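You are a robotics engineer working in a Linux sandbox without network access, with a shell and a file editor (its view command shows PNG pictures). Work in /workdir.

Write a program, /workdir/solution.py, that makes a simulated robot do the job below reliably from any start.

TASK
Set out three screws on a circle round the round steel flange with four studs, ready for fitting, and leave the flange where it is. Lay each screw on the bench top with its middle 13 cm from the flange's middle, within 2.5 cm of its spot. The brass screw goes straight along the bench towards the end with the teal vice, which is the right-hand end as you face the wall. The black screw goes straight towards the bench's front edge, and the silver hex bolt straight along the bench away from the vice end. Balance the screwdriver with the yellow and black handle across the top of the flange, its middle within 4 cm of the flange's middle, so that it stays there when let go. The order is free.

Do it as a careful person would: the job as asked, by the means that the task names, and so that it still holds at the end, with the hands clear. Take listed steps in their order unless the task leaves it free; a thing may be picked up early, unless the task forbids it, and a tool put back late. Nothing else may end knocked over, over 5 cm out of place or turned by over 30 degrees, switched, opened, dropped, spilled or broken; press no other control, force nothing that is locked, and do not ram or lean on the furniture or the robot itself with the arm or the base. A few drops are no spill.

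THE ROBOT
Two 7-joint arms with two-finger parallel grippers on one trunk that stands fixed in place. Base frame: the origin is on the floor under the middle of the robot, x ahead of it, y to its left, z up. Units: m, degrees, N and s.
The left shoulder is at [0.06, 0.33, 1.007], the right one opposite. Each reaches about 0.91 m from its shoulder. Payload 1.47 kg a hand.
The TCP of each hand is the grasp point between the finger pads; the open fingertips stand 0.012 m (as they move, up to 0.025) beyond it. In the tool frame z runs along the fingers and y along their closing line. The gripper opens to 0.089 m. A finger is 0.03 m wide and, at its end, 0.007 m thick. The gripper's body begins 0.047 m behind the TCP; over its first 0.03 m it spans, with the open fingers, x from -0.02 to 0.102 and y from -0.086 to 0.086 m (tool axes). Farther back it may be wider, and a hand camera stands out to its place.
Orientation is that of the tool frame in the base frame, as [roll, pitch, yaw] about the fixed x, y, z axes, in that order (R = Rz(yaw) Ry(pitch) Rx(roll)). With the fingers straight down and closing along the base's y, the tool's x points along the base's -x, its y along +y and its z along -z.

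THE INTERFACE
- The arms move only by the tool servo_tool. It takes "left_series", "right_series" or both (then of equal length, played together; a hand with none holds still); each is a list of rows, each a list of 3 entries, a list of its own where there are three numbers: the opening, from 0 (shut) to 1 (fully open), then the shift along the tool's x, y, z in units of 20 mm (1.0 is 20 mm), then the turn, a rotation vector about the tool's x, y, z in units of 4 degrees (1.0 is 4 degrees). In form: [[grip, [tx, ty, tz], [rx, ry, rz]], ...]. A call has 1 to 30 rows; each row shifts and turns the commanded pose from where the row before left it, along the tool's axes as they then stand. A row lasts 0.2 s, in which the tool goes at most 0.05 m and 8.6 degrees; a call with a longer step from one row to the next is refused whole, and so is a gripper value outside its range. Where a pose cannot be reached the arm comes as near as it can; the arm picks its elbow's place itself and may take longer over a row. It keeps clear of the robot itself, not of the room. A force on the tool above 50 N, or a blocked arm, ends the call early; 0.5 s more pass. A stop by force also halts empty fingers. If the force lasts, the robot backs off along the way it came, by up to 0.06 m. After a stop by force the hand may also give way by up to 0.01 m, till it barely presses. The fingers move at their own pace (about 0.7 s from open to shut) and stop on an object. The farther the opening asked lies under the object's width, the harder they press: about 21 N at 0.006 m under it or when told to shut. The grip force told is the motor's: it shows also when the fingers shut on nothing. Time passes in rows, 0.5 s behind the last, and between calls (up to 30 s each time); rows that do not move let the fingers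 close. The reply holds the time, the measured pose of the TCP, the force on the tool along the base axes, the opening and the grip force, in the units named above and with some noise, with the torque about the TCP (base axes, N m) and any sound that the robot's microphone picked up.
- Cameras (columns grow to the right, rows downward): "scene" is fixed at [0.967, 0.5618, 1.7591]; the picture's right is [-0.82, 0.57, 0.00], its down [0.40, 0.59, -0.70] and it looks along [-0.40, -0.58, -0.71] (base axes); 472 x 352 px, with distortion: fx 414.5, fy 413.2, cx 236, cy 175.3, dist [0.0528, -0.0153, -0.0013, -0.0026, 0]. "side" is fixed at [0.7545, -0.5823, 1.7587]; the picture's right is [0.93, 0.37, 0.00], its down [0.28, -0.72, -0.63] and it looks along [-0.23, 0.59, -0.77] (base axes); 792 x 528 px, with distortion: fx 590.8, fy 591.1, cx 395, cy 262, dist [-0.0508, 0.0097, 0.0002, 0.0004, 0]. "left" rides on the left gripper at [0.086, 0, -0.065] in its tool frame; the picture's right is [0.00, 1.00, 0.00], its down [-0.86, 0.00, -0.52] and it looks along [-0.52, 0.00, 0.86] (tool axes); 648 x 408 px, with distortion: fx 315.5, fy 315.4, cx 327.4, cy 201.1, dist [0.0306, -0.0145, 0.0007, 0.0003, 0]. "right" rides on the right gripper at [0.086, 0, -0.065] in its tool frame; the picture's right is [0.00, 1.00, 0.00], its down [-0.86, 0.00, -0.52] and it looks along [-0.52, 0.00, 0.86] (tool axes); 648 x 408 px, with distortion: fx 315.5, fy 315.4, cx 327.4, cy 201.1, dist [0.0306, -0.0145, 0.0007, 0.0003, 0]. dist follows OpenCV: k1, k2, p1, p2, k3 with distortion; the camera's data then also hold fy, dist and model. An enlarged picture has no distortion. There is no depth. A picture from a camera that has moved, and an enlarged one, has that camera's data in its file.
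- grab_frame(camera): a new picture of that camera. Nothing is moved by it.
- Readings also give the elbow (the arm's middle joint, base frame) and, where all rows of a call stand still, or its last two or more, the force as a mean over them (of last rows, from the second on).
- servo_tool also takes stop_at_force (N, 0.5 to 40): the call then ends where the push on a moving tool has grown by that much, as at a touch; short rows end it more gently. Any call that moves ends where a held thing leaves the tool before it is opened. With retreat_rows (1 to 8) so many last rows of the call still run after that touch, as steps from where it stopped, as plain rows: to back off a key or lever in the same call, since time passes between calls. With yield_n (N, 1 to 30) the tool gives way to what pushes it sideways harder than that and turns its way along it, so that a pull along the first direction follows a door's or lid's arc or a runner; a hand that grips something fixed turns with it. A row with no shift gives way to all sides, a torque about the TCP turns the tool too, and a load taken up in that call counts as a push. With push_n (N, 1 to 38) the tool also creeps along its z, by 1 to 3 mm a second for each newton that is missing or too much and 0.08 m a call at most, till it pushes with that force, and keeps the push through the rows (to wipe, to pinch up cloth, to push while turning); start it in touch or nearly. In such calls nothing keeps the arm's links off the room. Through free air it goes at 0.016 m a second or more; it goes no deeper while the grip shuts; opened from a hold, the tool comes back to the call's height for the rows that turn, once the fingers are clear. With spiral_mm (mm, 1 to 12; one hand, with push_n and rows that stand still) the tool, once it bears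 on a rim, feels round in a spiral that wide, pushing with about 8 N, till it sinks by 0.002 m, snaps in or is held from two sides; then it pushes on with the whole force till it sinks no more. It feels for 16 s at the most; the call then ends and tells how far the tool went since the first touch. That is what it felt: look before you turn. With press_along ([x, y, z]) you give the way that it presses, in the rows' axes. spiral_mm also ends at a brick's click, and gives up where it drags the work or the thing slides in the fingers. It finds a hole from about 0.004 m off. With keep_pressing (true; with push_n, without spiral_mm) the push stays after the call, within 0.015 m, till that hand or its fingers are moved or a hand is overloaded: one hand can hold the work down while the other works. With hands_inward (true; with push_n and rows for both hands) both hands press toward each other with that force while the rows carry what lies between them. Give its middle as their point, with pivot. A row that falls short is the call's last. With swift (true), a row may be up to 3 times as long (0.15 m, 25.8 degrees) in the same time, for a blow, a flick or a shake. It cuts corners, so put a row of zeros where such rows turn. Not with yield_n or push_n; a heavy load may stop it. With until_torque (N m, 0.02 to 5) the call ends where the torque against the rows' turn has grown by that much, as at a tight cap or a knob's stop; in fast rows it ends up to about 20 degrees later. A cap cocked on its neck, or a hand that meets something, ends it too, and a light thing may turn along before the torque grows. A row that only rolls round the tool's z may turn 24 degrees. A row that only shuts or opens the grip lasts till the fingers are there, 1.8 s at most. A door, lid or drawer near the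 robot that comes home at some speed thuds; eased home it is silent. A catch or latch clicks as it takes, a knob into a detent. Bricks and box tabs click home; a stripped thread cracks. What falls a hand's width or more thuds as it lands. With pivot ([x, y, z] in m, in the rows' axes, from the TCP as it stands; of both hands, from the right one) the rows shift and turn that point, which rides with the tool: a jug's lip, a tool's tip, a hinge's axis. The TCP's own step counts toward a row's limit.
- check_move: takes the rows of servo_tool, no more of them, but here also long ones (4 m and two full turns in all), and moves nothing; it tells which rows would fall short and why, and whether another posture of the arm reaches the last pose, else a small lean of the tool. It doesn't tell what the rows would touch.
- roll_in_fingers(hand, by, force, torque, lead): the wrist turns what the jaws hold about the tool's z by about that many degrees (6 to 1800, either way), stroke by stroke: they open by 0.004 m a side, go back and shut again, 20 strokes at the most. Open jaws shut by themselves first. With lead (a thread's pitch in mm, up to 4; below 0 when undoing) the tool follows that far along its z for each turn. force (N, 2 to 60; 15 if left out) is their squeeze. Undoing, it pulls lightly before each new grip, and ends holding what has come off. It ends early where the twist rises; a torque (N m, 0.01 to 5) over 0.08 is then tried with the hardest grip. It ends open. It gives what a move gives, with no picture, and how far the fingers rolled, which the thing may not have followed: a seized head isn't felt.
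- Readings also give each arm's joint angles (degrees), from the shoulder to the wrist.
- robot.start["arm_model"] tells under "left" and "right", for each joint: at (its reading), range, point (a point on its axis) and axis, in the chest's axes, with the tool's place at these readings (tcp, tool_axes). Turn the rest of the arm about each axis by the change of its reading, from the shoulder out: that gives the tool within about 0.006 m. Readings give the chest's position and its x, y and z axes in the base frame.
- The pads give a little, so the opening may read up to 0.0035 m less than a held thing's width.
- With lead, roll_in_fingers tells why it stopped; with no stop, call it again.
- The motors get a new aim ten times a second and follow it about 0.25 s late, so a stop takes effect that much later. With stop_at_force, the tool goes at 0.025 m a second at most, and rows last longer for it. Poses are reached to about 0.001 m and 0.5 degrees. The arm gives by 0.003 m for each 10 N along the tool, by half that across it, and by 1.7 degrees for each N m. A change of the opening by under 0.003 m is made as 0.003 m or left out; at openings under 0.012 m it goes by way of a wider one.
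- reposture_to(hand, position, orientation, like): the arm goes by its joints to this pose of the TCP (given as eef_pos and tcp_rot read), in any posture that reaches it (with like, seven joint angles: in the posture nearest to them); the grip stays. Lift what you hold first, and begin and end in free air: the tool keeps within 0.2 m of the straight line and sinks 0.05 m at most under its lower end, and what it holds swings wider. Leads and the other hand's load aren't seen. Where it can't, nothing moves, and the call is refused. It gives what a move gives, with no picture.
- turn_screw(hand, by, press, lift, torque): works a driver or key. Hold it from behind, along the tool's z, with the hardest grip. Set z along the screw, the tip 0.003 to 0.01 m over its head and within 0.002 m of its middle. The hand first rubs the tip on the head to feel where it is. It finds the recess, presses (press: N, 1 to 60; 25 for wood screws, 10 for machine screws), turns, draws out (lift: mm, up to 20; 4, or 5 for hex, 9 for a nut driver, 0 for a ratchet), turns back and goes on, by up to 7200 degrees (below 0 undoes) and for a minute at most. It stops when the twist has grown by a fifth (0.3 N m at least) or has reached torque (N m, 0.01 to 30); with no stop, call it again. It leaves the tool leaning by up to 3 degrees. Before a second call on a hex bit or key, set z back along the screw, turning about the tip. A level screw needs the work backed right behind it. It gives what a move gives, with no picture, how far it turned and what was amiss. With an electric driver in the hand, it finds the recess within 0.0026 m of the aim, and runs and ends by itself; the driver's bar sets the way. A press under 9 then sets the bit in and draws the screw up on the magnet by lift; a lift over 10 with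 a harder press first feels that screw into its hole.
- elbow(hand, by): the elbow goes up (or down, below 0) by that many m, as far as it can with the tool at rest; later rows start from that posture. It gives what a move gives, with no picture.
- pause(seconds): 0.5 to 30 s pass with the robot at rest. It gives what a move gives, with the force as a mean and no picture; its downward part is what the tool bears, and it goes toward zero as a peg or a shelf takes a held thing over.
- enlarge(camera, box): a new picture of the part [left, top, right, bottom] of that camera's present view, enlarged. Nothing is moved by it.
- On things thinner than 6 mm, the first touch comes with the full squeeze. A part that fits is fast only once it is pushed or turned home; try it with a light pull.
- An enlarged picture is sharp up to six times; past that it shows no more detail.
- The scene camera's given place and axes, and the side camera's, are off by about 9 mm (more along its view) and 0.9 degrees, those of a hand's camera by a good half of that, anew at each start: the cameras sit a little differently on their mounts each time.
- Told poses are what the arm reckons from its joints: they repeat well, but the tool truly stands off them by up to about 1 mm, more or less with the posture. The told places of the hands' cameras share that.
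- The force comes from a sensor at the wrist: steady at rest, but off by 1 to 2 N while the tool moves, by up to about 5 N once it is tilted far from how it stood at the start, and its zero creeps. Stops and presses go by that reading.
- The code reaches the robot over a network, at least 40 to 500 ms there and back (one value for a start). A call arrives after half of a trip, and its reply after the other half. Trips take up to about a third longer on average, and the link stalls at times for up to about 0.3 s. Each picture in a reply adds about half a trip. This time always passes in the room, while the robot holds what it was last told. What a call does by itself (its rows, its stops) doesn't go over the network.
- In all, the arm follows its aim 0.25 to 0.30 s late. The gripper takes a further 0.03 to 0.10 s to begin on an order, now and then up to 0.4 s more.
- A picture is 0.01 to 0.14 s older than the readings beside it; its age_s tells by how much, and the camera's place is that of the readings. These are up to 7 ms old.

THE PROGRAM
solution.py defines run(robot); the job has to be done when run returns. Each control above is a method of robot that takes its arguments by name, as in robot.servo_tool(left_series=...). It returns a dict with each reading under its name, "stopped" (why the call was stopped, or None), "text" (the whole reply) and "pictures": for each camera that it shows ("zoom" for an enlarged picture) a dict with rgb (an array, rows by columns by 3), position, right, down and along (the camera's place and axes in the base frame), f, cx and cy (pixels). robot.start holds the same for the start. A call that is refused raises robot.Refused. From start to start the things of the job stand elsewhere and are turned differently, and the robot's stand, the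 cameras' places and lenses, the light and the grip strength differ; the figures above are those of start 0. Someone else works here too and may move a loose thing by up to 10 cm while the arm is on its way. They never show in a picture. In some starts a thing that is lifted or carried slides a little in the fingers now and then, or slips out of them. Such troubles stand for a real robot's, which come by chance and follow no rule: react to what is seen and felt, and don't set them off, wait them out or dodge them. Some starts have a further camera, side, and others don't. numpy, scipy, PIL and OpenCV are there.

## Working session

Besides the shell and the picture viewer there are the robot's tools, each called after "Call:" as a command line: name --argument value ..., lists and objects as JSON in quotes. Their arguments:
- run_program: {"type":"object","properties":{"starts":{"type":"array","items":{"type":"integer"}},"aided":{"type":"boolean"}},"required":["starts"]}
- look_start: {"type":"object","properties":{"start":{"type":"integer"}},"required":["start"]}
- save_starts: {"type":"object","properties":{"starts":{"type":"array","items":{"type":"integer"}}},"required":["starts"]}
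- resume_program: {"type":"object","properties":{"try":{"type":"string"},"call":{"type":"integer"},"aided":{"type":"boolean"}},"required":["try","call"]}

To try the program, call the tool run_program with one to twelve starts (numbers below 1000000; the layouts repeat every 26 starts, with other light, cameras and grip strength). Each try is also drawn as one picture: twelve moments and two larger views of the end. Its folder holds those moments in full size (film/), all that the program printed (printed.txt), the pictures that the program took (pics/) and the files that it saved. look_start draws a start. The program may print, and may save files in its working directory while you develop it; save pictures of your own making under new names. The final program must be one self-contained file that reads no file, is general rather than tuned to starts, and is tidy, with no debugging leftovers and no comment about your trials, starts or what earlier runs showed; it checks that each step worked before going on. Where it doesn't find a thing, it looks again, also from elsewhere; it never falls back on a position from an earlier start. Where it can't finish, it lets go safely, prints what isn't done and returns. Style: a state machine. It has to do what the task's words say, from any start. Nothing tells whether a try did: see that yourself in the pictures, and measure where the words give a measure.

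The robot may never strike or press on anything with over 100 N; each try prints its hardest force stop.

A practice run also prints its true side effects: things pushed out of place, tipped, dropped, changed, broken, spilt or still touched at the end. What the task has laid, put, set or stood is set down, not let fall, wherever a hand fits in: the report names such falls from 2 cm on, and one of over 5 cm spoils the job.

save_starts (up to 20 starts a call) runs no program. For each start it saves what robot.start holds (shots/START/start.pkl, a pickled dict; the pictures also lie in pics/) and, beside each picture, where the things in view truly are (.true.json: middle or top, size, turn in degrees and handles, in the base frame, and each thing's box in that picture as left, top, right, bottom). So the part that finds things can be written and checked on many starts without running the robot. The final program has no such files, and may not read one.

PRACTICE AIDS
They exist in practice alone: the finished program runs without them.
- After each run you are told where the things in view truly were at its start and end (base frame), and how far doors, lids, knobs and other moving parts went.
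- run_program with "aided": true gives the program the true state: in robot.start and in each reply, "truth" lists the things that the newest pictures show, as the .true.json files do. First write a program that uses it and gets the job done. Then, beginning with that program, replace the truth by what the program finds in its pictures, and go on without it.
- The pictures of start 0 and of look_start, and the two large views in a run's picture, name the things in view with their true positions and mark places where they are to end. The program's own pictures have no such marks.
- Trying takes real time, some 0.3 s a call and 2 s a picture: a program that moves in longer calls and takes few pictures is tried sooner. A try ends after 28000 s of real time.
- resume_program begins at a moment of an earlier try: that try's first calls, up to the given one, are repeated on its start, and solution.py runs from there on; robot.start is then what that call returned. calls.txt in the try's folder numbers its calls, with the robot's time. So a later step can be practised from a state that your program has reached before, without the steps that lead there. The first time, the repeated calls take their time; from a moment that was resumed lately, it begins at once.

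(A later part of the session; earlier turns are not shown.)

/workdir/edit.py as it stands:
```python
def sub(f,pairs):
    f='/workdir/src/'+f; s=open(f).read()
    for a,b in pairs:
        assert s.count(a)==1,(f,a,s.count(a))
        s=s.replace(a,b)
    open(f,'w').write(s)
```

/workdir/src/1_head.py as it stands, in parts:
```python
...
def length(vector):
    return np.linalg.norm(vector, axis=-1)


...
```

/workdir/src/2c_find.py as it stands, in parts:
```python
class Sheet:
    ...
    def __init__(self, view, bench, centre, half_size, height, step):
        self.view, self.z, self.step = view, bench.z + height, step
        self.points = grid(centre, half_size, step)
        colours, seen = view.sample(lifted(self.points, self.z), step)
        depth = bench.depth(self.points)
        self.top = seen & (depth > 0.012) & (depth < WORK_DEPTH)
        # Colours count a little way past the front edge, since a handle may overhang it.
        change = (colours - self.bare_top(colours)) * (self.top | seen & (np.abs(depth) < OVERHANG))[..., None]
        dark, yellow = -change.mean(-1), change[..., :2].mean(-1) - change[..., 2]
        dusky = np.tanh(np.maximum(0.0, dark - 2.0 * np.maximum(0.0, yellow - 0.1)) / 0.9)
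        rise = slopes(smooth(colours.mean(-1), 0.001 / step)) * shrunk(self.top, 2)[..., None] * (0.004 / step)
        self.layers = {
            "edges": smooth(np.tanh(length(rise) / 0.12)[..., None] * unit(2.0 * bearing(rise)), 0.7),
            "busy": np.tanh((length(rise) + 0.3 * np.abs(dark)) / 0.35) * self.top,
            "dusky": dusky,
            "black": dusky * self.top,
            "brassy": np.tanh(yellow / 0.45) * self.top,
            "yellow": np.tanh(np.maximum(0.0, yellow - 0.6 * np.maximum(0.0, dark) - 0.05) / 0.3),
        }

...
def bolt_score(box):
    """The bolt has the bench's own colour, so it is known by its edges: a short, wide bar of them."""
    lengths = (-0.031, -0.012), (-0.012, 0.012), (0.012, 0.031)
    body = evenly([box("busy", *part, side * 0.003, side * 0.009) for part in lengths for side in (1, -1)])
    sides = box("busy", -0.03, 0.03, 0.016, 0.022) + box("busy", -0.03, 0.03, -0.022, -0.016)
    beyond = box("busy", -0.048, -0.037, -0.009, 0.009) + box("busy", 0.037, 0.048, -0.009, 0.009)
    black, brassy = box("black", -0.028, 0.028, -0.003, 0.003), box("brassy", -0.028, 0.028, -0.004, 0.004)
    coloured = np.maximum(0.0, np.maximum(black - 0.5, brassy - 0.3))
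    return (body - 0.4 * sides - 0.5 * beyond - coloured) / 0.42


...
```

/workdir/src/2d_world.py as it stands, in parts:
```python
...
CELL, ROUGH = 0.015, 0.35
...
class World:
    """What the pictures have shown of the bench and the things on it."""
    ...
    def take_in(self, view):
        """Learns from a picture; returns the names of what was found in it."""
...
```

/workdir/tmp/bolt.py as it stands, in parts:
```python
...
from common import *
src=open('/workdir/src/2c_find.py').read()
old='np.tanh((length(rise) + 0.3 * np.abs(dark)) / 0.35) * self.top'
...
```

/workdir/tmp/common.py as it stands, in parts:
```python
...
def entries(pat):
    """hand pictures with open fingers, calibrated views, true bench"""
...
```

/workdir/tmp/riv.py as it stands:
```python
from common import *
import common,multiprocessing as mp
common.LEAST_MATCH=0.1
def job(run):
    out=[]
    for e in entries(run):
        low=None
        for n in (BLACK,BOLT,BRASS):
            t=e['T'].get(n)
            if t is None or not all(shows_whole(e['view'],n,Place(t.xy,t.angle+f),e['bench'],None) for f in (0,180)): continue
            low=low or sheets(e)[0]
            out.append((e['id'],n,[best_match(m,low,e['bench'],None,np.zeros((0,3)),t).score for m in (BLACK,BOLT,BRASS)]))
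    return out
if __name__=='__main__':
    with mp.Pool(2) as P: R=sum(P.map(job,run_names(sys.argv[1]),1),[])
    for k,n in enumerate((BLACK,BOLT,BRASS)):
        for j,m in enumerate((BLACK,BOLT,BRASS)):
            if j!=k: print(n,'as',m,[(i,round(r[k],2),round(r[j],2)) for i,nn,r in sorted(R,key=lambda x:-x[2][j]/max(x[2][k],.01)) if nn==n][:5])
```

```bash
cd /workdir && cp src/2c_find.py tmp/2c_before_med.py && python - <<'E'
from edit import sub
sub('2c_find.py',[
("""np.tanh((length(rise) + 0.3 * np.abs(dark)) / 0.35) * self.top,""","""np.tanh(np.maximum(0.0, busy - grain) / 0.22) * self.top,"""),
("""        self.layers = {
""","""        busy = length(rise) + 0.3 * np.abs(dark)
        grain = np.median(busy[self.top]) if self.top.any() else 0.0
        self.layers = {
"""),
("- coloured) / 0.42","- coloured) / 0.55")])
E
cd tmp; python riv.py '007_* 008_* 009_*' | head -3; python flip.py '007_* 008_* 009_*'
```

```text
black screw as hex bolt [('008_55#13', 0.75, 0.63), ('008_55#6', 0.77, 0.62), ('008_55#43', 0.76, 0.6), ('007_0#6', 0.72, 0.55), ('009_67#91', 0.87, 0.65)]
black screw as brass screw [('008_55#104', 0.84, 0.28), ('008_60#81', 1.06, 0.34), ('008_59#73', 1.1, 0.33), ('008_55#106', 0.9, 0.27), ('008_58#71', 0.95, 0.21)]
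hex bolt as black screw [('009_76#4', 0.87, 0.76), ('008_61#6', 0.98, 0.83), ('008_60#6', 0.87, 0.72), ('009_66#8', 0.92, 0.76), ('009_71#95', 0.76, 0.61)]
v0 172 [0.84 0.95] [('008_63#4', 1.05), ('008_53#78', 1.05), ('008_54#101', 1.03), ('008_60#81', 1.03), ('008_64#91', 1.02), ('009_69#2', 1.02)]
v1 172 [0.59 0.72] [('008_53#95', 0.88), ('008_53#97', 0.85), ('008_56#61', 0.79), ('008_56#62', 0.78), ('008_64#87', 0.76), ('008_53#78', 0.76)]
v2 172 [0.67 0.77] [('008_60#77', 0.97), ('008_60#79', 0.96), ('008_53#95', 0.91), ('008_54#2', 0.85), ('008_53#97', 0.85), ('009_72#2', 0.84)]
v3 172 [0.53 0.65] [('008_53#95', 1.16), ('008_60#77', 1.11), ('008_60#79', 1.11), ('008_53#97', 0.97), ('008_56#61', 0.91), ('008_56#62', 0.91)]
```

```bash
cd /workdir/tmp && cat > rough.py <<'E'
from common import *
ims=[]
for run in sys.argv[1:]:
    w=None
    for e in list(entries(run))[:14]:
        w=w or World(e['bench']); w.take_in(e['view'])
    row=[]
    for m in (w.roughness,w.latest_roughness):
        g=np.where(np.isinf(m),0,np.clip(m,0,0.6)/0.6*255).astype(np.uint8); c=np.dstack([g,g,g]); c[np.isinf(m)]=(90,40,0); c[(m>ROUGH)&np.isfinite(m)]=(0,0,255)
        row.append(cv2.resize(c[::-1,::-1],None,fx=6,fy=6,interpolation=0))
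    ims.append(np.hstack(row))
cv2.imwrite('a.png',np.vstack(ims))
E
python rough.py 009_start66 009_start70 009_start76 008_start55 008_start61
```

```text
(no output)
```

View /workdir/tmp/a.png

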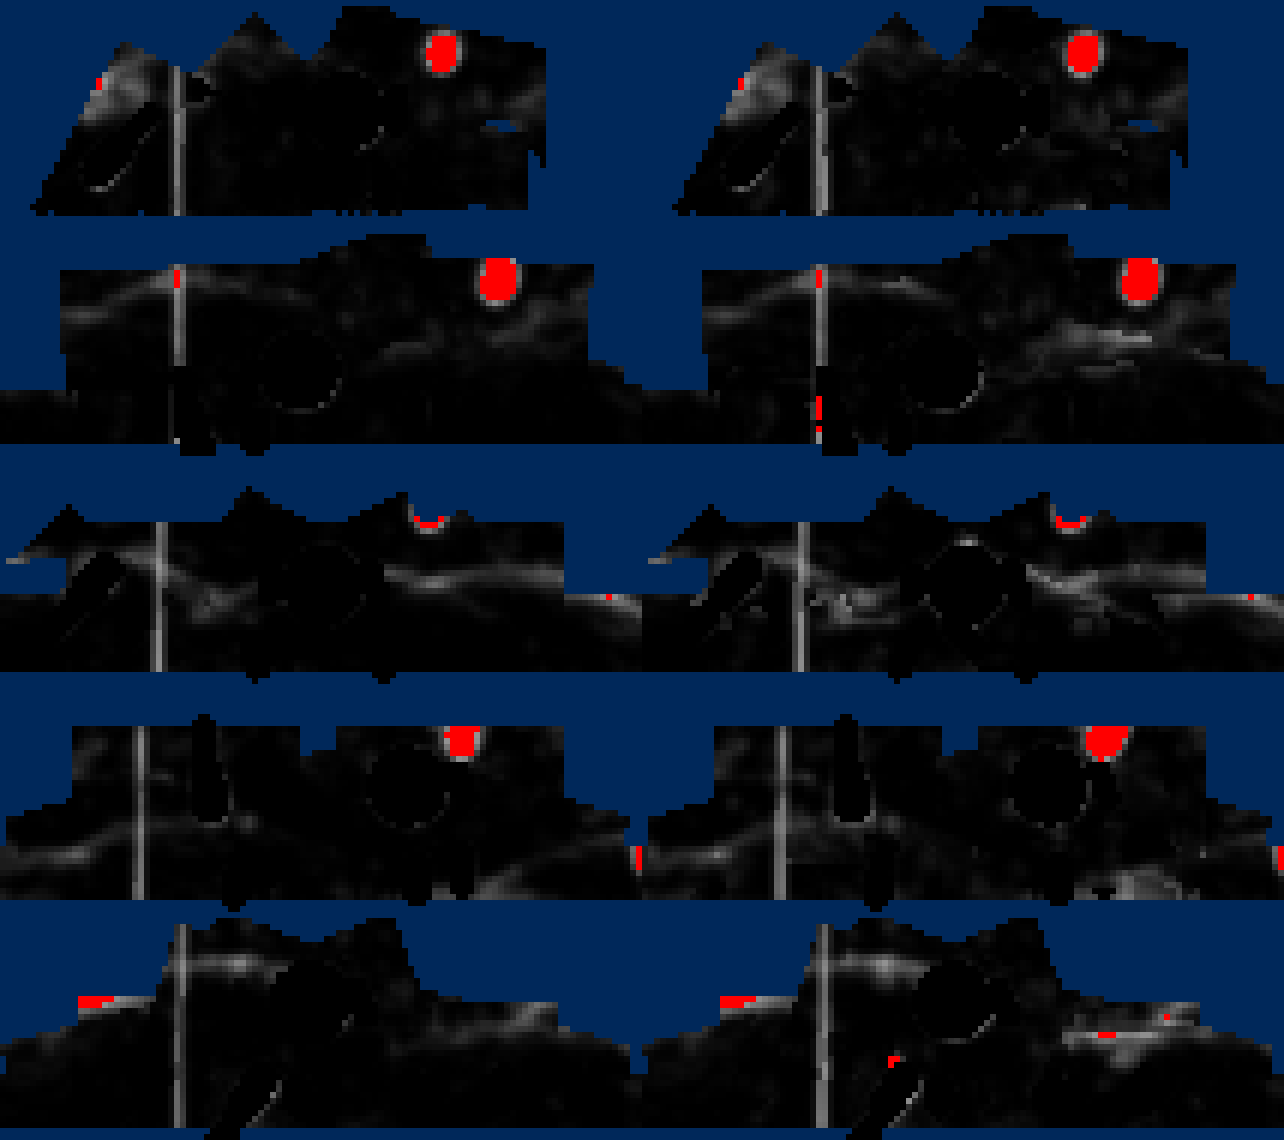

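```bash
cd /workdir && for f in runs/00[89]_*/log.txt; do awk -v f=$(basename $(dirname $f)) '/approach screwdriver/{s=1; a=$8" "$9" "$10" "$11} /approach (brass|black|hex)/{s=0} s&&/\] carry/{c=$5" h"$7} s&&/truth/{t=$(NF-4)" "$(NF-3)" "$(NF-2)" "$(NF-1)" "$NF} s&&/set_down/{d=$5; u=t} s&&/let_go/{print f,a,c,d,u,"dz",$7; u=""; d=""}' $f; done | cut -c1-130
```

```text
008_start53 facing 0.0 tilt 45.0 0.0323 h0.042 0.0323 [0.825, -0.016, 0.996] 1.0 1 dz -0.0002
008_start54 facing 180.0 tilt 15.0 0.0317 h0.016 0.0312 [0.643, 0.543, 0.956] 117.0 1 dz 0.0159
008_start54 facing 180.0 tilt 20.0 0.0328 h0.016 0.0328 [0.606, 0.037, 0.971] 91.0 3 dz -0.0002
008_start54 facing 0.0 tilt 15.0 0.0335 h0.042 0.0335 [0.742, -0.162, 0.996] -1.0 1 dz 0.0004
008_start55 facing 0.0 tilt 25.0 0.0331 h0.016 0.0331 [0.647, 0.031, 0.971] 1.0 0 dz -0.0003
008_start55 facing 0.0 tilt 20.0 0.0331 h0.042 0.0331 [0.798, -0.219, 0.997] 1.0 1 dz 0.0001
008_start56 facing 180.0 tilt 50.0 0.0335 h0.042 0.0335 [0.657, -0.148, 0.997] -179.0 1 dz -0.0001
008_start57 facing 180.0 tilt 40.0 0.0336 h0.042 0.0336 [0.764, 0.104, 0.996] 178.0 65 dz 0.0005
008_start58 facing 0.0 tilt 15.0 0.0333 h0.016 0.0333 [0.753, 0.321, 0.97] 0.0 1 dz 0.0005
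008_start58 facing 0.0 tilt 45.0 0.0325 h0.042 0.0325 [0.849, 0.018, 0.997] 0.0 1 dz 0.0002
008_start59 facing 0.0 tilt 10.0 0.0337 h0.042 0.0337 [0.328, 0.543, 0.996] 44.0 1 dz 0.0003
008_start60 facing 0.0 tilt 45.0 0.0329 h0.042 0.0319 [0.772, -0.094, 0.999] 0.0 5 dz 0.0015
008_start61 facing 180.0 tilt 50.0 0.0336 h0.042 0.0331 [0.796, 0.025, 0.996] 178.0 20 dz 0.0005
008_start62 facing 180.0 tilt 25.0 0.0332 h0.016 0.0332 [0.602, 0.068, 0.964] -179.0 157 dz -0.0006
008_start62 facing 180.0 tilt 25.0 0.0328 h0.042 0.0323 [0.666, -0.18, 0.991] -180.0 159 dz -0.0010
008_start63 facing 0.0 tilt 15.0 0.0333 h0.016 0.0333 [0.649, 0.001, 0.97] 1.0 1 dz 0.0000
008_start63 facing 0.0 tilt 30.0 0.0333 h0.042 0.0333 [0.839, -0.198, 0.998] -1.0 22 dz -0.0000
008_start64 facing 0.0 tilt 40.0 0.0332 h0.042 0.0332 [0.724, 0.011, 0.995] -2.0 0 dz 0.0001
009_start65 facing 180.0 tilt 35.0 0.0331 h0.042 0.0331 [0.691, 0.163, 0.997] 180.0 0 dz -0.0005
009_start66 facing 180.0 tilt 20.0 0.0296 h0.042 0.0296 [0.485, -0.573, 0.994] 132.0 100 dz -0.0003
009_start67 facing 180.0 tilt 25.0 0.0329 h0.042 0.0329 [0.735, 0.26, 0.998] -179.0 1 dz 0.0020
009_start68 facing 180.0 tilt 20.0 0.0328 h0.016 0.0328 [0.618, 0.04, 0.971] 91.0 0 dz -0.0003
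009_start68 facing 0.0 tilt 20.0 0.0332 h0.042 0.0332 [0.81, -0.204, 0.997] 0.0 0 dz -0.0002
009_start69 facing 0.0 tilt 20.0 0.0332 h0.042 0.0332 [0.713, -0.012, 0.998] 1.0 0 dz -0.0001
009_start71 facing 180.0 tilt 15.0    dz -0.0006
009_start71 facing 180.0 tilt 15.0 0.0336 h0.042 0.0336 [0.541, 0.494, 0.991] -136.0 157 dz -0.0001
009_start72 facing 180.0 tilt 30.0 0.0319 h0.042 0.0319 [0.746, 0.228, 0.997] 90.0 0 dz 0.0002
009_start73 facing 180.0 tilt 45.0 0.0337 h0.042 0.0337 [0.714, -0.064, 1.0] 178.0 0 dz -0.0008
009_start74 facing 180.0 tilt 20.0 0.0328 h0.016 0.0328 [0.624, 0.042, 0.972] 91.0 0 dz 0.0007
009_start74 facing 0.0 tilt 20.0 0.0333 h0.042 0.0333 [0.805, -0.254, 0.998] 1.0 0 dz 0.0007
009_start75 facing 180.0 tilt 15.0 0.0332 h0.016 0.0332 [0.564, 0.109, 0.972] 90.0 1 dz -0.0002
009_start75 facing 0.0 tilt 40.0 0.0323 h0.042 0.0321 [0.837, -0.038, 0.997] 1.0 5 dz 0.0004
009_start76 facing 180.0 tilt 25.0 0.0327 h0.042 0.0327 [0.65, -0.014, 0.999] -178.0 2 dz 0.0003
```

```bash
cd /workdir; ls; wc -l src/*; cat build.sh; cat src/1_head.py src/2_view.py
```

```text
build.sh
data.py
edit.py
mont.py
old
pics
rep.sh
runs
shots
solution.py
src
start0
summ.py
tmp
  171 src/1_head.py
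  124 src/2_view.py
   61 src/2b_bench.py
  206 src/2c_find.py
  107 src/2d_world.py
  153 src/3_arm.py
  143 src/4_plan.py
  265 src/5_job.py
   74 src/9_dev.py
 1304 total
#!/bin/bash
cd /workdir/src
P="1_head.py 2_view.py 2b_bench.py 2c_find.py 2d_world.py 3_arm.py 4_plan.py 5_job.py"
cat $P > ../tmp/final.py
if [ "$1" = final ]; then cp ../tmp/final.py ../solution.py; else cat $P 9_dev.py > ../solution.py; fi
python -m py_compile ../tmp/final.py && wc -l ../tmp/final.py; awk 'length>120{print FILENAME": "FNR": "length}' $P
"""Sets out three screws round the flange and balances the screwdriver on top of it.

The hand cameras find the bench, the flange and the loose things. Each thing is then gripped from
above, carried low and set down by touch, and the result is looked at and put right if need be.

Lengths are in metres and angles in degrees, in the robot's base frame. A hand's pose is its TCP,
its heading (the way its camera side faces), its tilt (how far the fingers lean that way) and its
roll (how far they lean to the left of it).
"""
from collections import Counter
from dataclasses import dataclass, replace

import cv2
import numpy as np
from scipy.spatial.transform import Rotation

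FLANGE, DRIVER, BRASS, BLACK, BOLT = "flange", "screwdriver", "brass screw", "black screw", "hex bolt"

# The job. Each screw's spot is given as a turn from the direction that faces the wall.
CIRCLE = 0.13
SPOT_TURN = {BRASS: -90.0, BLACK: 180.0, BOLT: 90.0}
SPOT_TOLERANCE, DRIVER_TOLERANCE = 0.025, 0.04
DRIVER_LEAD = 0.014  # its middle is laid this far past the flange's, to bring the heavy handle inboard

# The flange, and the strip of the bench within which the arms work.
FLANGE_RADIUS, FLANGE_THICK = 0.0745, 0.016
STUD_CIRCLE, STUD_RADIUS, STUD_TOP = 0.058, 0.006, 0.030
WORK_DEPTH, WORK_SPAN, OVERHANG = 0.56, 0.8, 0.06

# The gripper and the arm.
FULL_OPENING, RELEASE = 0.089, 0.010
FINGER_HALF_WIDTH, FINGER_THICK = 0.016, 0.008
WRIST_BACK, WRIST_SIDE, ARM_SPAN, TRUNK_RADIUS = 0.247, 0.076, 0.634, 0.3
CAMERA_AT, CAMERA_LEAN = np.array([0.086, 0.0, -0.065]), 31.0
TILTS, ROLLS = np.arange(0.0, 55.0, 5.0), np.array([0.0, 10.0, -10.0, 20.0, -20.0, 30.0, -30.0])

# Heights of the hand over a thing or the bench, and the camera's distance for an overview.
CLEAR, HOVER, TRAVEL, OVERVIEW = 0.04, 0.075, 0.14, 0.31


@dataclass(frozen=True)
class Hold:
    """A way to grip a thing. Places on a thing are measured along its axis from its middle."""
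    at: float
    height: float     # of the axis over what the thing lies on
    width: float
    reads: tuple      # the range of openings that read when it is gripped
    openings: tuple   # for coming down over it, roomiest first
    tip_gap: float    # left under the fingertips when they are shut
    easy_roll: float  # a hand that rolls further cannot get its fingers well round it


@dataclass(frozen=True)
class Kind:
    """The shape of a thing and its holds. Any hold after the first is only for fetching it nearer."""
    height: float   # of its middle over what it lies on
    top: float
    outline: tuple  # (from, to, radius) of each part
    holds: tuple


SCREW = Kind(0.005, 0.014, ((-0.036, 0.036, 0.007),),
             (Hold(0.0, 0.007, 0.008, (0.003, 0.017), (0.036, 0.028, 0.021, 0.016), 0.0008, 10.0),))
KINDS = {
    BRASS: SCREW,
    BLACK: SCREW,
    BOLT: Kind(0.007, 0.016, ((-0.023, 0.023, 0.008),),
               (Hold(0.0, 0.008, 0.010, (0.005, 0.020), (0.040, 0.030, 0.024, 0.020), 0.0008, 10.0),)),
    DRIVER: Kind(0.0155, 0.032, ((-0.092, -0.012, 0.017), (0.0, 0.104, 0.004)),
                 (Hold(-0.045, 0.0155, 0.033, (0.022, 0.039), (0.060, 0.050, 0.043), 0.002, 14.0),
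                  Hold(0.028, 0.0155, 0.006, (0.002, 0.011), (0.030, 0.022), 0.002, 45.0))),
}


@dataclass
class Place:
    """Where a thing lies: its middle and the direction of its axis (a screwdriver's to the tip)."""
    xy: np.ndarray
    angle: float
    score: float = 0.0

    def at(self, along):
        return self.xy + np.multiply.outer(along, unit(self.angle))

    def is_near(self, other, distance, angle):
        return length(self.xy - other.xy) < distance and abs(wrap(self.angle - other.angle)) < angle


def wrap(angle, period=360.0):
    return (angle + period / 2) % period - period / 2


def unit(angle):
    angle = np.radians(angle)
    return np.stack([np.cos(angle), np.sin(angle)], -1)


def bearing(vector):
    return np.degrees(np.arctan2(vector[..., 1], vector[..., 0]))


def length(vector):
    return np.linalg.norm(vector, axis=-1)


def lifted(xy, z):
    z = np.broadcast_to(z, np.shape(xy)[:-1])
    return np.concatenate([xy, z[..., None]], -1)


def finger_direction(heading, tilt, roll=0.0):
    tilt, roll = np.radians(tilt), np.radians(roll)
    level = unit(heading) * np.sin(tilt)[..., None] + unit(heading + 90.0) * (np.cos(tilt) * np.sin(roll))[..., None]
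    return lifted(level, -np.cos(tilt) * np.cos(roll))


def tool_axes(heading, tilt, roll=0.0):
    x, z = finger_direction(heading, tilt + 90.0, roll), finger_direction(heading, tilt, roll)
    return np.column_stack([x, np.cross(z, x), z])


def tip_length(opening):
    """How far the fingertips stand beyond the TCP; they swing forward as they shut."""
    return np.interp(opening, [0.013, 0.027, 0.044, 0.067, 0.089], [0.0245, 0.0243, 0.0229, 0.0187, 0.0115])


def tip_depth(opening, tilt, roll):
    """How far the lowest corner of a finger lies below the TCP."""
    tilt, roll = np.radians(tilt), np.radians(np.abs(roll))
    upright = tip_length(opening) * np.cos(tilt) + FINGER_HALF_WIDTH * np.sin(tilt)
    return upright * np.cos(roll) + (opening / 2 + FINGER_THICK) * np.sin(roll)


def pinch_lead(hold, tilt):
    """How far ahead of the TCP the tilted pads cross the axis of a thing that lies on the bench."""
    tilt = np.radians(np.maximum(tilt, 0.1))
    rise = hold.height - hold.tip_gap
    corner = tip_length(hold.width) * np.sin(tilt) - FINGER_HALF_WIDTH * np.cos(tilt)
    ahead = np.minimum(rise / np.tan(tilt), 2 * FINGER_HALF_WIDTH * np.cos(tilt))
    return corner + (ahead - rise * np.tan(tilt)) / 2


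def holding_tcp(hold, place, support, heading, tilt, roll):
    """Where the TCP is when the hand holds a thing that lies at a place."""
    height = hold.tip_gap + tip_depth(hold.width, tilt, roll)
    aside = (height - hold.height) * np.tan(np.radians(roll))
    xy = place.at(hold.at) - pinch_lead(hold, tilt)[..., None] * unit(heading) - aside[..., None] * unit(heading + 90.0)
    return lifted(xy, support + height)


def on_flange(name, place, flange):
    """Whether a thing's weight rests on the flange."""
    return flange is not None and length(place.at(KINDS[name].holds[0].at) - flange.xy) < FLANGE_RADIUS


def discs(name, place):
    """A thing's footprint as rows of x, y and radius."""
    return np.concatenate([lifted(place.at(np.linspace(a, b, 9)), radius) for a, b, radius in KINDS[name].outline])


def finger_discs(hold, place, opening):
    """The footprint of the two fingers where they straddle a thing."""
    line = place.at(hold.at + np.linspace(-0.02, 0.02, 7))
    side = (opening + FINGER_THICK) / 2 * unit(place.angle + 90.0)
    return lifted(np.concatenate([line - side, line + side]), FINGER_THICK / 2)


def gaps(own, others):
    """The gap from each of some discs to the nearest of one's own."""
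    between = length(own[:, None, :2] - others[None, :, :2]) - own[:, None, 2] - others[None, :, 2]
    return between.min(0, initial=np.inf)


# ---------------------------------------------------------------- Seeing

LEAST_MATCH, LEAST_FLANGE_MATCH, LEAST_FLANGE_HINT = 0.62, 0.48, 0.28
LEAST_FINGER_MATCH, LEAST_AGREEMENT, LEAST_EDGE = 0.45, 0.15, 0.4

# The edges of a fully open finger that show against the bench, and a hull of all of it (tool axes).
FINGER_OUTLINE = np.array([[0.016, 0.0515, -0.004], [0.016, 0.0515, 0.0115], [0.016, 0.0445, 0.0115],
                           [-0.016, 0.0445, 0.0115], [-0.016, 0.0445, -0.012]])
FINGER_HULL = np.array([[x, y, z] for x in (-0.018, 0.018) for y, z in
                        ((0.042, 0.014), (0.054, 0.014), (0.042, -0.05), (0.059, -0.012), (0.07, -0.05))])


def grid(centre, half_size, step):
    """Points over a level square; columns run along x and rows along y."""
    ticks = np.arange(-round(half_size / step), round(half_size / step) + 1) * step
    return centre + np.stack(np.meshgrid(ticks, ticks), -1)


def smooth(image, sigma):
    return cv2.GaussianBlur(image, (0, 0), sigma)


def slopes(image):
    return np.stack([cv2.Sobel(image, cv2.CV_32F, *order) / 8 for order in ((1, 0), (0, 1))], -1)


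def shrunk(mask, pixels):
    return cv2.erode(mask.astype(np.uint8), np.ones((2 * pixels + 1,) * 2, np.uint8)) > 0


def pick(image, pixels):
    return cv2.remap(image, pixels.astype(np.float32), None, cv2.INTER_LINEAR)


class View:
    """A hand camera's picture. The camera's told place is corrected by an offset in its own axes."""

    def __init__(self, picture, offset=(0.0, 0.0, 0.0)):
        self.rgb = picture["rgb"].astype(np.float32)
        self.axes = np.array([picture["right"], picture["down"], picture["along"]])
        self.told_position = np.array(picture["position"])
        self.position = self.told_position + np.dot(offset, self.axes)
        self.focal = np.array([picture["f"], picture.get("fy", picture["f"])])
        self.centre = np.array([picture["cx"], picture["cy"]])
        self.distortion = picture.get("dist", np.zeros(5))
        self.clear = np.full(self.rgb.shape[:2], 255, np.uint8)
        for side in (1, -1):
            corners = self.project(self.from_tool(FINGER_HULL * [1, side, 1]))
            cv2.fillConvexPoly(self.clear, cv2.convexHull(corners.astype(np.int32)), 0)

    def from_tool(self, points):
        lean = np.radians(CAMERA_LEAN)
        mount = np.array([[0.0, 1.0, 0.0], [-np.cos(lean), 0.0, -np.sin(lean)], [-np.sin(lean), 0.0, np.cos(lean)]])
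        return self.told_position + (points - CAMERA_AT) @ mount.T @ self.axes

    def project(self, points):
        rays = (points - self.position) @ self.axes.T
        x, y = (np.clip(rays[..., i] / np.maximum(rays[..., 2], 1e-3), -1.3, 1.3) for i in (0, 1))
        k1, k2, p1, p2, k3 = self.distortion
        r2 = x * x + y * y
        radial = 1 + r2 * (k1 + r2 * (k2 + r2 * k3))
        across = x * radial + 2 * p1 * x * y + p2 * (r2 + 2 * x * x)
        down = y * radial + p1 * (r2 + 2 * y * y) + 2 * p2 * x * y
        return np.stack([across, down], -1) * self.focal + self.centre

    def along_ray(self, xy, z, other_z):
        """Where the line of sight through a point crosses another height."""
        return self.position[:2] + (xy - self.position[:2]) * (self.position[2] - other_z) / (self.position[2] - z)

    def footprint(self, z):
        """The middle and half size of a square that holds what the picture shows well of a level plane."""
        height = self.position[2] - z
        return self.position[:2] - height * self.axes[2, :2] / self.axes[2, 2], min(0.45, 1.3 * height)

    def shows(self, points):
        """Which points of a grid lie in the picture and clear of the fingers."""
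        return pick(self.clear, self.project(points)) > 250

    def sample(self, points, step):
        """The log colours at a grid of points so far apart, and which of them the picture shows."""
        pixels = self.project(points)
        blur = 0.5 * step * self.focal[0] / (self.position[2] - points[0, 0, 2])
        image = smooth(self.rgb, min(blur, 3.0)) if blur > 0.5 else self.rgb
        colours = cv2.remap(image, pixels.astype(np.float32), None, cv2.INTER_LINEAR, borderMode=cv2.BORDER_REPLICATE)
        return np.log(colours + 10.0), pick(self.clear, pixels) > 250


def camera_offset(picture):
    """How far a hand camera sits off its told place, from where its own open fingers show, and how clearly."""
    view = View(picture)
    grey = np.log(view.rgb.mean(-1) + 10.0)
    parts = np.linspace(0.15, 0.85, 8)[:, None, None]
    rim = (FINGER_OUTLINE[:-1] + parts * np.diff(FINGER_OUTLINE, axis=0)).reshape(-1, 3)
    points = view.from_tool(np.concatenate([rim, rim * [1, -1, 1]]))
    ways = np.diff(view.project(view.from_tool(FINGER_OUTLINE)), axis=0)
    outward = np.tile(ways[:, ::-1] * [-1, 1] / length(ways)[:, None], (len(parts), 1))
    outward = np.concatenate([outward, outward * [-1, 1]])
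    best = np.zeros(3)
    for span, sigma in ((0.014, 4.0), (0.003, 1.5), (0.0008, 1.5)):
        offsets = best + np.stack(np.meshgrid(*[np.linspace(-span, span, 15)] * 3), -1).reshape(-1, 3)
        rise = pick(slopes(smooth(grey, sigma)), view.project(points - (offsets @ view.axes)[:, None]))
        scores = np.tanh(np.sum(rise * outward, -1) * sigma / 0.3).mean(-1)
        best = offsets[np.argmax(scores)]
    return best, scores.max()


class Camera:
    """A hand's camera, with the clearest measure so far of how it sits on its mount."""

    def __init__(self, robot, name):
        self.robot, self.name = robot, name
        self.offset, self.match = np.zeros(3), LEAST_FINGER_MATCH

    def take(self):
        picture = self.robot.grab_frame(camera=self.name)["pictures"][self.name]
        offset, match = camera_offset(picture)
        if match > self.match:
            self.offset, self.match = offset, match
        return picture

    def view(self, picture):
        return View(picture, self.offset)
```

```bash
cd /workdir; cat src/2b_bench.py src/2c_find.py
```

```text
@dataclass
class Bench:
    """The bench top: its height, the direction that faces the wall and its front edge's distance."""
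    z: float
    angle: float
    edge: float

    def depth(self, xy):
        return xy @ unit(self.angle) - self.edge

    def along(self, xy):
        return xy @ unit(self.angle + 90.0)

    def point(self, along, depth):
        return Place(np.multiply.outer(along, unit(self.angle + 90.0)), self.angle).at(depth + self.edge)


def bench_height(views):
    """The height of the level plane on which pictures from above agree best, and how well."""
    step = 0.005
    points = grid(np.mean([view.position[:2] for view in views], 0), 0.7, step)
    lowest = min(view.position[2] for view in views)

    def agreement(z):
        total, squares, count = 0.0, 0.0, 0
        for view in views:
            colours, seen = view.sample(lifted(points, z), step)
            grey, seen = colours.mean(-1), shrunk(seen, 3) & (length(points) > TRUNK_RADIUS)
            detail = np.tanh((smooth(grey, 0.7) - smooth(grey, 2.5)) / 0.015) * seen
            total, squares, count = total + detail, squares + detail ** 2, count + seen
        return np.sum(total ** 2 - squares) / (np.sum(squares * (count - 1)) + 200.0)

    heights = np.arange(lowest - 0.6, lowest - 0.2, 0.012)
    heights = heights[np.argmax([agreement(z) for z in heights])] + np.arange(-0.01, 0.011, 0.002)
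    scores = [agreement(z) for z in heights]
    return heights[np.argmax(scores)], max(scores)


def front_edge(views, z):
    """The bench behind the longest straight step from dark to light on its plane, and that step's length."""
    step, reach = 0.004, 1.1
    points = grid(np.zeros(2), reach, step)
    places, rises = [], []
    for view in views:
        colours, seen = view.sample(lifted(points, z), step)
        rise = slopes(smooth(colours.mean(-1), 1.2))
        strong = shrunk(seen, 4) & (length(rise) > 0.012)
        places.append(points[strong])
        rises.append(rise[strong] / (length(rise[strong])[:, None] + 0.04))
    places, rises = np.concatenate(places), np.concatenate(rises)
    best = (0.0, None)
    for angle in np.arange(-100.0, 100.0, 0.5):
        across, distance = rises @ unit(angle), places @ unit(angle)
        votes = np.where((np.abs(across) > 4 * np.abs(rises @ unit(angle + 90.0))) & (distance > 0.15), across, 0.0)
        profile = np.bincount((np.clip(distance, 0.0, 0.85) / step + 0.5).astype(int), votes, 256)[:int(0.8 / step)]
        profile = np.convolve(profile, [0.1, 0.25, 0.3, 0.25, 0.1], "same") * step
        if profile.max() > best[0]:
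            best = (profile.max(), Bench(z, angle, np.argmax(profile) * step))
    return best[1], best[0]


class Sheet:
    """A view laid flat on a plane over the bench, as layers that tell how it differs from the bare top."""

    def __init__(self, view, bench, centre, half_size, height, step):
        self.view, self.z, self.step = view, bench.z + height, step
        self.points = grid(centre, half_size, step)
        colours, seen = view.sample(lifted(self.points, self.z), step)
        depth = bench.depth(self.points)
        self.top = seen & (depth > 0.012) & (depth < WORK_DEPTH)
        # Colours count a little way past the front edge, since a handle may overhang it.
        change = (colours - self.bare_top(colours)) * (self.top | seen & (np.abs(depth) < OVERHANG))[..., None]
        dark, yellow = -change.mean(-1), change[..., :2].mean(-1) - change[..., 2]
        dusky = np.tanh(np.maximum(0.0, dark - 2.0 * np.maximum(0.0, yellow - 0.1)) / 0.9)
        rise = slopes(smooth(colours.mean(-1), 0.001 / step)) * shrunk(self.top, 2)[..., None] * (0.004 / step)
        busy = length(rise) + 0.3 * np.abs(dark)
        grain = np.median(busy[self.top]) if self.top.any() else 0.0
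        self.layers = {
            "edges": smooth(np.tanh(length(rise) / 0.12)[..., None] * unit(2.0 * bearing(rise)), 0.7),
            "busy": np.tanh(np.maximum(0.0, busy - grain) / 0.22) * self.top,
            "dusky": dusky,
            "black": dusky * self.top,
            "brassy": np.tanh(yellow / 0.45) * self.top,
            "yellow": np.tanh(np.maximum(0.0, yellow - 0.6 * np.maximum(0.0, dark) - 0.05) / 0.3),
        }

    def bare_top(self, colours):
        """The colours that the top would have with nothing on it."""
        weight, window = self.top.astype(np.float32), (round(3 * OVERHANG / self.step),) * 2
        nearby = cv2.blur(colours * weight[..., None], window) / (cv2.blur(weight, window)[..., None] + 1e-4)
        filled = np.clip(45.0 * np.where(self.top[..., None], colours, nearby), 0, 255).astype(np.uint8)
        middle = cv2.medianBlur(filled, 2 * round(0.06 / self.step) + 1)
        return smooth(middle.astype(np.float32) + 0.5, 0.004 / self.step) / 45.0

    def read(self, layer, places, offsets):
        """A layer's values at each offset from each place."""
        places, offsets = ((part / self.step).astype(np.float32) for part in (places - self.points[0, 0], offsets))
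        return cv2.remap(self.layers[layer], *(places[:, i, None] + offsets[:, i] for i in (0, 1)), cv2.INTER_LINEAR)

    def marked(self, layer, spread):
        """Every other point near which a layer stands out."""
        plain = shrunk(smooth(self.layers[layer], 0.002 / self.step) < 0.15, round(spread / self.step))
        return self.points[~plain & (np.indices(plain.shape).sum(0) % 2 == 0)]

    def best(self, score, places, angles):
        """The place and angle at which a pattern scores highest."""
        def box(layer, start, end, right, left):
            """For each place, the mean of a layer over a rectangle in the pattern's own axes."""
            along, across = (np.linspace(a, b, round(abs(b - a) / (1.6 * self.step)) + 1)
                             for a, b in ((start, end), (right, left)))
            offsets = along[:, None, None] * unit(angle) + across[:, None] * unit(angle + 90.0)
            return self.read(layer, places, offsets.reshape(-1, 2)).mean(1)

        found = Place(self.points[0, 0], 0.0, -np.inf)
        for angle in angles if len(places) else ():
            scores = score(box)
            if scores.max() > found.score:
                found = Place(places[np.argmax(scores)], angle, float(scores.max()))
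        return found

    def roundness(self, centres, radius, count):
        """How much of a circle round each centre runs along an edge."""
        angles = np.linspace(0.0, 360.0, count, endpoint=False)
        return np.sum(self.read("edges", centres, radius * unit(angles)) * unit(2.0 * angles), -1).mean(1)

    def roughness(self, points):
        """How dense the edges are round a grid of points; infinite where the picture doesn't show it."""
        pixels = (points - self.points[0, 0]) / self.step
        shown = pick(shrunk(self.top, round(0.012 / self.step)).astype(np.float32), pixels) > 0.99
        return np.where(shown, pick(smooth(self.layers["busy"], 0.01 / self.step), pixels), np.inf)


def band(box, layer, start, end, width, near, far):
    """How far a layer stands out in a strip along the axis, over strips on both sides of it."""
    sides = box(layer, start, end, near, far) + box(layer, start, end, -far, -near)
    return box(layer, start, end, -width, width) - sides / 2


def evenly(parts):
    """A mean that favours parts which are all there."""
    return (np.min(parts, 0) + np.mean(parts, 0)) / 2


def screw_score(box, layer):
    """A thin bar of one colour, with a head at one end and nothing beyond either."""
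    lengths = (-0.043, -0.025), (-0.025, 0.016), (0.016, 0.034)
    shank = evenly([band(box, layer, *part, 0.003, 0.007, 0.013) for part in lengths])
    head = box(layer, -0.043, -0.038, -0.007, 0.007) - box(layer, 0.029, 0.034, -0.007, 0.007)
    beyond = np.maximum(box(layer, -0.058, -0.046, -0.003, 0.003), box(layer, 0.040, 0.054, -0.003, 0.003))
    return shank + 0.15 * head - np.maximum(beyond, 0.0)


def brass_score(box):
    return screw_score(box, "brassy") / 0.7


def black_score(box):
    return screw_score(box, "black") / 0.49


def bolt_score(box):
    """The bolt has the bench's own colour, so it is known by its edges: a short, wide bar of them."""
    lengths = (-0.031, -0.012), (-0.012, 0.012), (0.012, 0.031)
    body = evenly([box("busy", *part, side * 0.003, side * 0.009) for part in lengths for side in (1, -1)])
    sides = box("busy", -0.03, 0.03, 0.016, 0.022) + box("busy", -0.03, 0.03, -0.022, -0.016)
    beyond = box("busy", -0.048, -0.037, -0.009, 0.009) + box("busy", 0.037, 0.048, -0.009, 0.009)
    black, brassy = box("black", -0.028, 0.028, -0.003, 0.003), box("brassy", -0.028, 0.028, -0.004, 0.004)
    coloured = np.maximum(0.0, np.maximum(black - 0.5, brassy - 0.3))
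    return (body - 0.4 * sides - 0.5 * beyond - coloured) / 0.55


def driver_score(box):
    """A black grip between a yellow butt and a yellow collar; the shaft tells which is which."""
    butt = band(box, "yellow", -0.108, -0.094, 0.013, 0.016, 0.028)
    collar = band(box, "yellow", -0.028, -0.006, 0.012, 0.014, 0.026)
    grip = box("dusky", -0.085, -0.038, -0.006, 0.006) - box("yellow", -0.085, -0.038, -0.006, 0.006)
    handle = 0.5 * np.min([butt, collar, grip], 0) + 0.25 * (butt + collar)
    shaft = evenly([box("busy", start, start + 0.02, -0.008, 0.008) for start in (0.008, 0.028, 0.048)])
    behind = evenly([box("busy", start, start - 0.02, -0.008, 0.008) for start in (-0.12, -0.14, -0.16)])
    return handle * (0.85 + 0.15 * np.tanh((shaft - behind) / 0.15)) / 0.5


@dataclass(frozen=True)
class Pattern:
    """How a thing is told in a picture."""
    score: object  # about one for a good match
    layer: str     # stands out near the thing's middle,
    spread: float  # within this distance
    period: float  # the turn after which the thing looks the same
    frame: tuple   # (from, to, half width) of the strip that has to be in view


PATTERNS = {DRIVER: Pattern(driver_score, "yellow", 0.015, 360.0, (-0.12, 0.03, 0.014)),
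            BRASS: Pattern(brass_score, "brassy", 0.0, 360.0, (-0.048, 0.042, 0.008)),
            BLACK: Pattern(black_score, "black", 0.0, 360.0, (-0.052, 0.048, 0.010)),
            BOLT: Pattern(bolt_score, "busy", 0.0, 180.0, (-0.046, 0.046, 0.016))}


def middle_height(name, place, bench, flange):
    return bench.z + FLANGE_THICK * on_flange(name, place, flange) + KINDS[name].height


def outside(points, taken):
    """Those points that lie in none of some discs."""
    for x, y, radius in taken:
        points = points[length(points - [x, y]) > radius]
    return points


def best_match(name, sheet, bench, flange, taken, expected=None):
    """The best match for a thing on a sheet, made exact on a finer sheet at the thing's own height."""
    pattern = PATTERNS[name]
    places = outside(sheet.marked(pattern.layer, pattern.spread), taken)
    if expected:
        places = places[length(places - expected.xy) < 0.02]
    place = sheet.best(pattern.score, places[::len(places) // 6000 + 1], np.arange(0.0, pattern.period, 7.5))
    if place.score < LEAST_MATCH / 2:
        return place
    z = middle_height(name, place, bench, flange)
    place.xy = sheet.view.along_ray(place.xy, sheet.z, z)
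    fine = Sheet(sheet.view, bench, place.xy, 0.075 - pattern.frame[0], z - bench.z, 0.001)
    for span, step, turns in ((0.012, 0.002, np.arange(-9.0, 10.0, 3.0)), (0.002, 0.0005, np.arange(-2.0, 3.0))):
        place = fine.best(pattern.score, outside(grid(place.xy, span, step).reshape(-1, 2), taken), place.angle + turns)
    return place


def find_things(low, high, bench, flange, expected):
    """The things that a picture shows whole. Each patch of it goes to the thing that is expected there,
    or else to the one that matches it best."""
    rim = lifted(flange.xy + 0.07 * unit(np.arange(0.0, 360.0, 10.0)), 0.02) if flange else np.zeros((0, 3))
    rounds = [([name], expected[name]) for name in KINDS if name in expected]
    rounds += [([DRIVER], None), ([BRASS], None), ([BRASS], None)] + [([BLACK, BOLT], None)] * 4
    found, taken = {}, np.zeros((0, 3))
    for rivals, near in rounds:
        sheet, barred = (high, taken) if DRIVER in rivals else (low, np.concatenate([taken, rim]))
        matches = {name: best_match(name, sheet, bench, flange, barred, near) for name in rivals if name not in found}
        name = max(matches, key=lambda rival: matches[rival].score, default=None)
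        if name and matches[name].score > LEAST_MATCH:
            place = matches[name]
            taken = np.concatenate([taken, discs(name, place) + [0.0, 0.0, 0.014 if name == DRIVER else 0.008]])
            if shows_whole(sheet.view, name, place, bench, flange):
                found[name] = place
    return found


def shows_whole(view, name, place, bench, flange):
    start, end, width = PATTERNS[name].frame
    across = np.linspace(-width, width, 3)[:, None, None] * unit(place.angle + 90.0)
    strip = place.at(np.linspace(start, end, 12)) + across
    return view.shows(lifted(strip, middle_height(name, place, bench, flange))).all()


def find_flange(sheet, bench):
    """The best match for the flange, and whether the picture shows it whole and surely.
    Its angle points midway between two studs."""
    places = sheet.points[::2, ::2].reshape(-1, 2)
    middle = places[np.argmax(sheet.roundness(places, FLANGE_RADIUS, 48))]
    fine = Sheet(sheet.view, bench, middle, 0.12, FLANGE_THICK, 0.001)
    places, angles = grid(middle, 0.012, 0.001).reshape(-1, 2), np.arange(0.0, 360.0, 2.0)
    tops = fine.view.along_ray(places + STUD_CIRCLE * unit(angles + 45.0)[:, None], bench.z + STUD_TOP, fine.z)
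    studs = np.array([fine.roundness(top, STUD_RADIUS, 12) for top in tops]).reshape(4, -1, len(places)).mean(0)
    scores = 0.7 * fine.roundness(places, FLANGE_RADIUS, 96) + 0.5 * studs
    turn, index = np.unravel_index(np.argmax(scores), scores.shape)
    whole = fine.view.shows(lifted(places[index] + FLANGE_RADIUS * unit(angles)[None], fine.z)).mean() > 0.9
    return Place(places[index], angles[turn], scores.max()), whole and scores.max() > LEAST_FLANGE_MATCH
```

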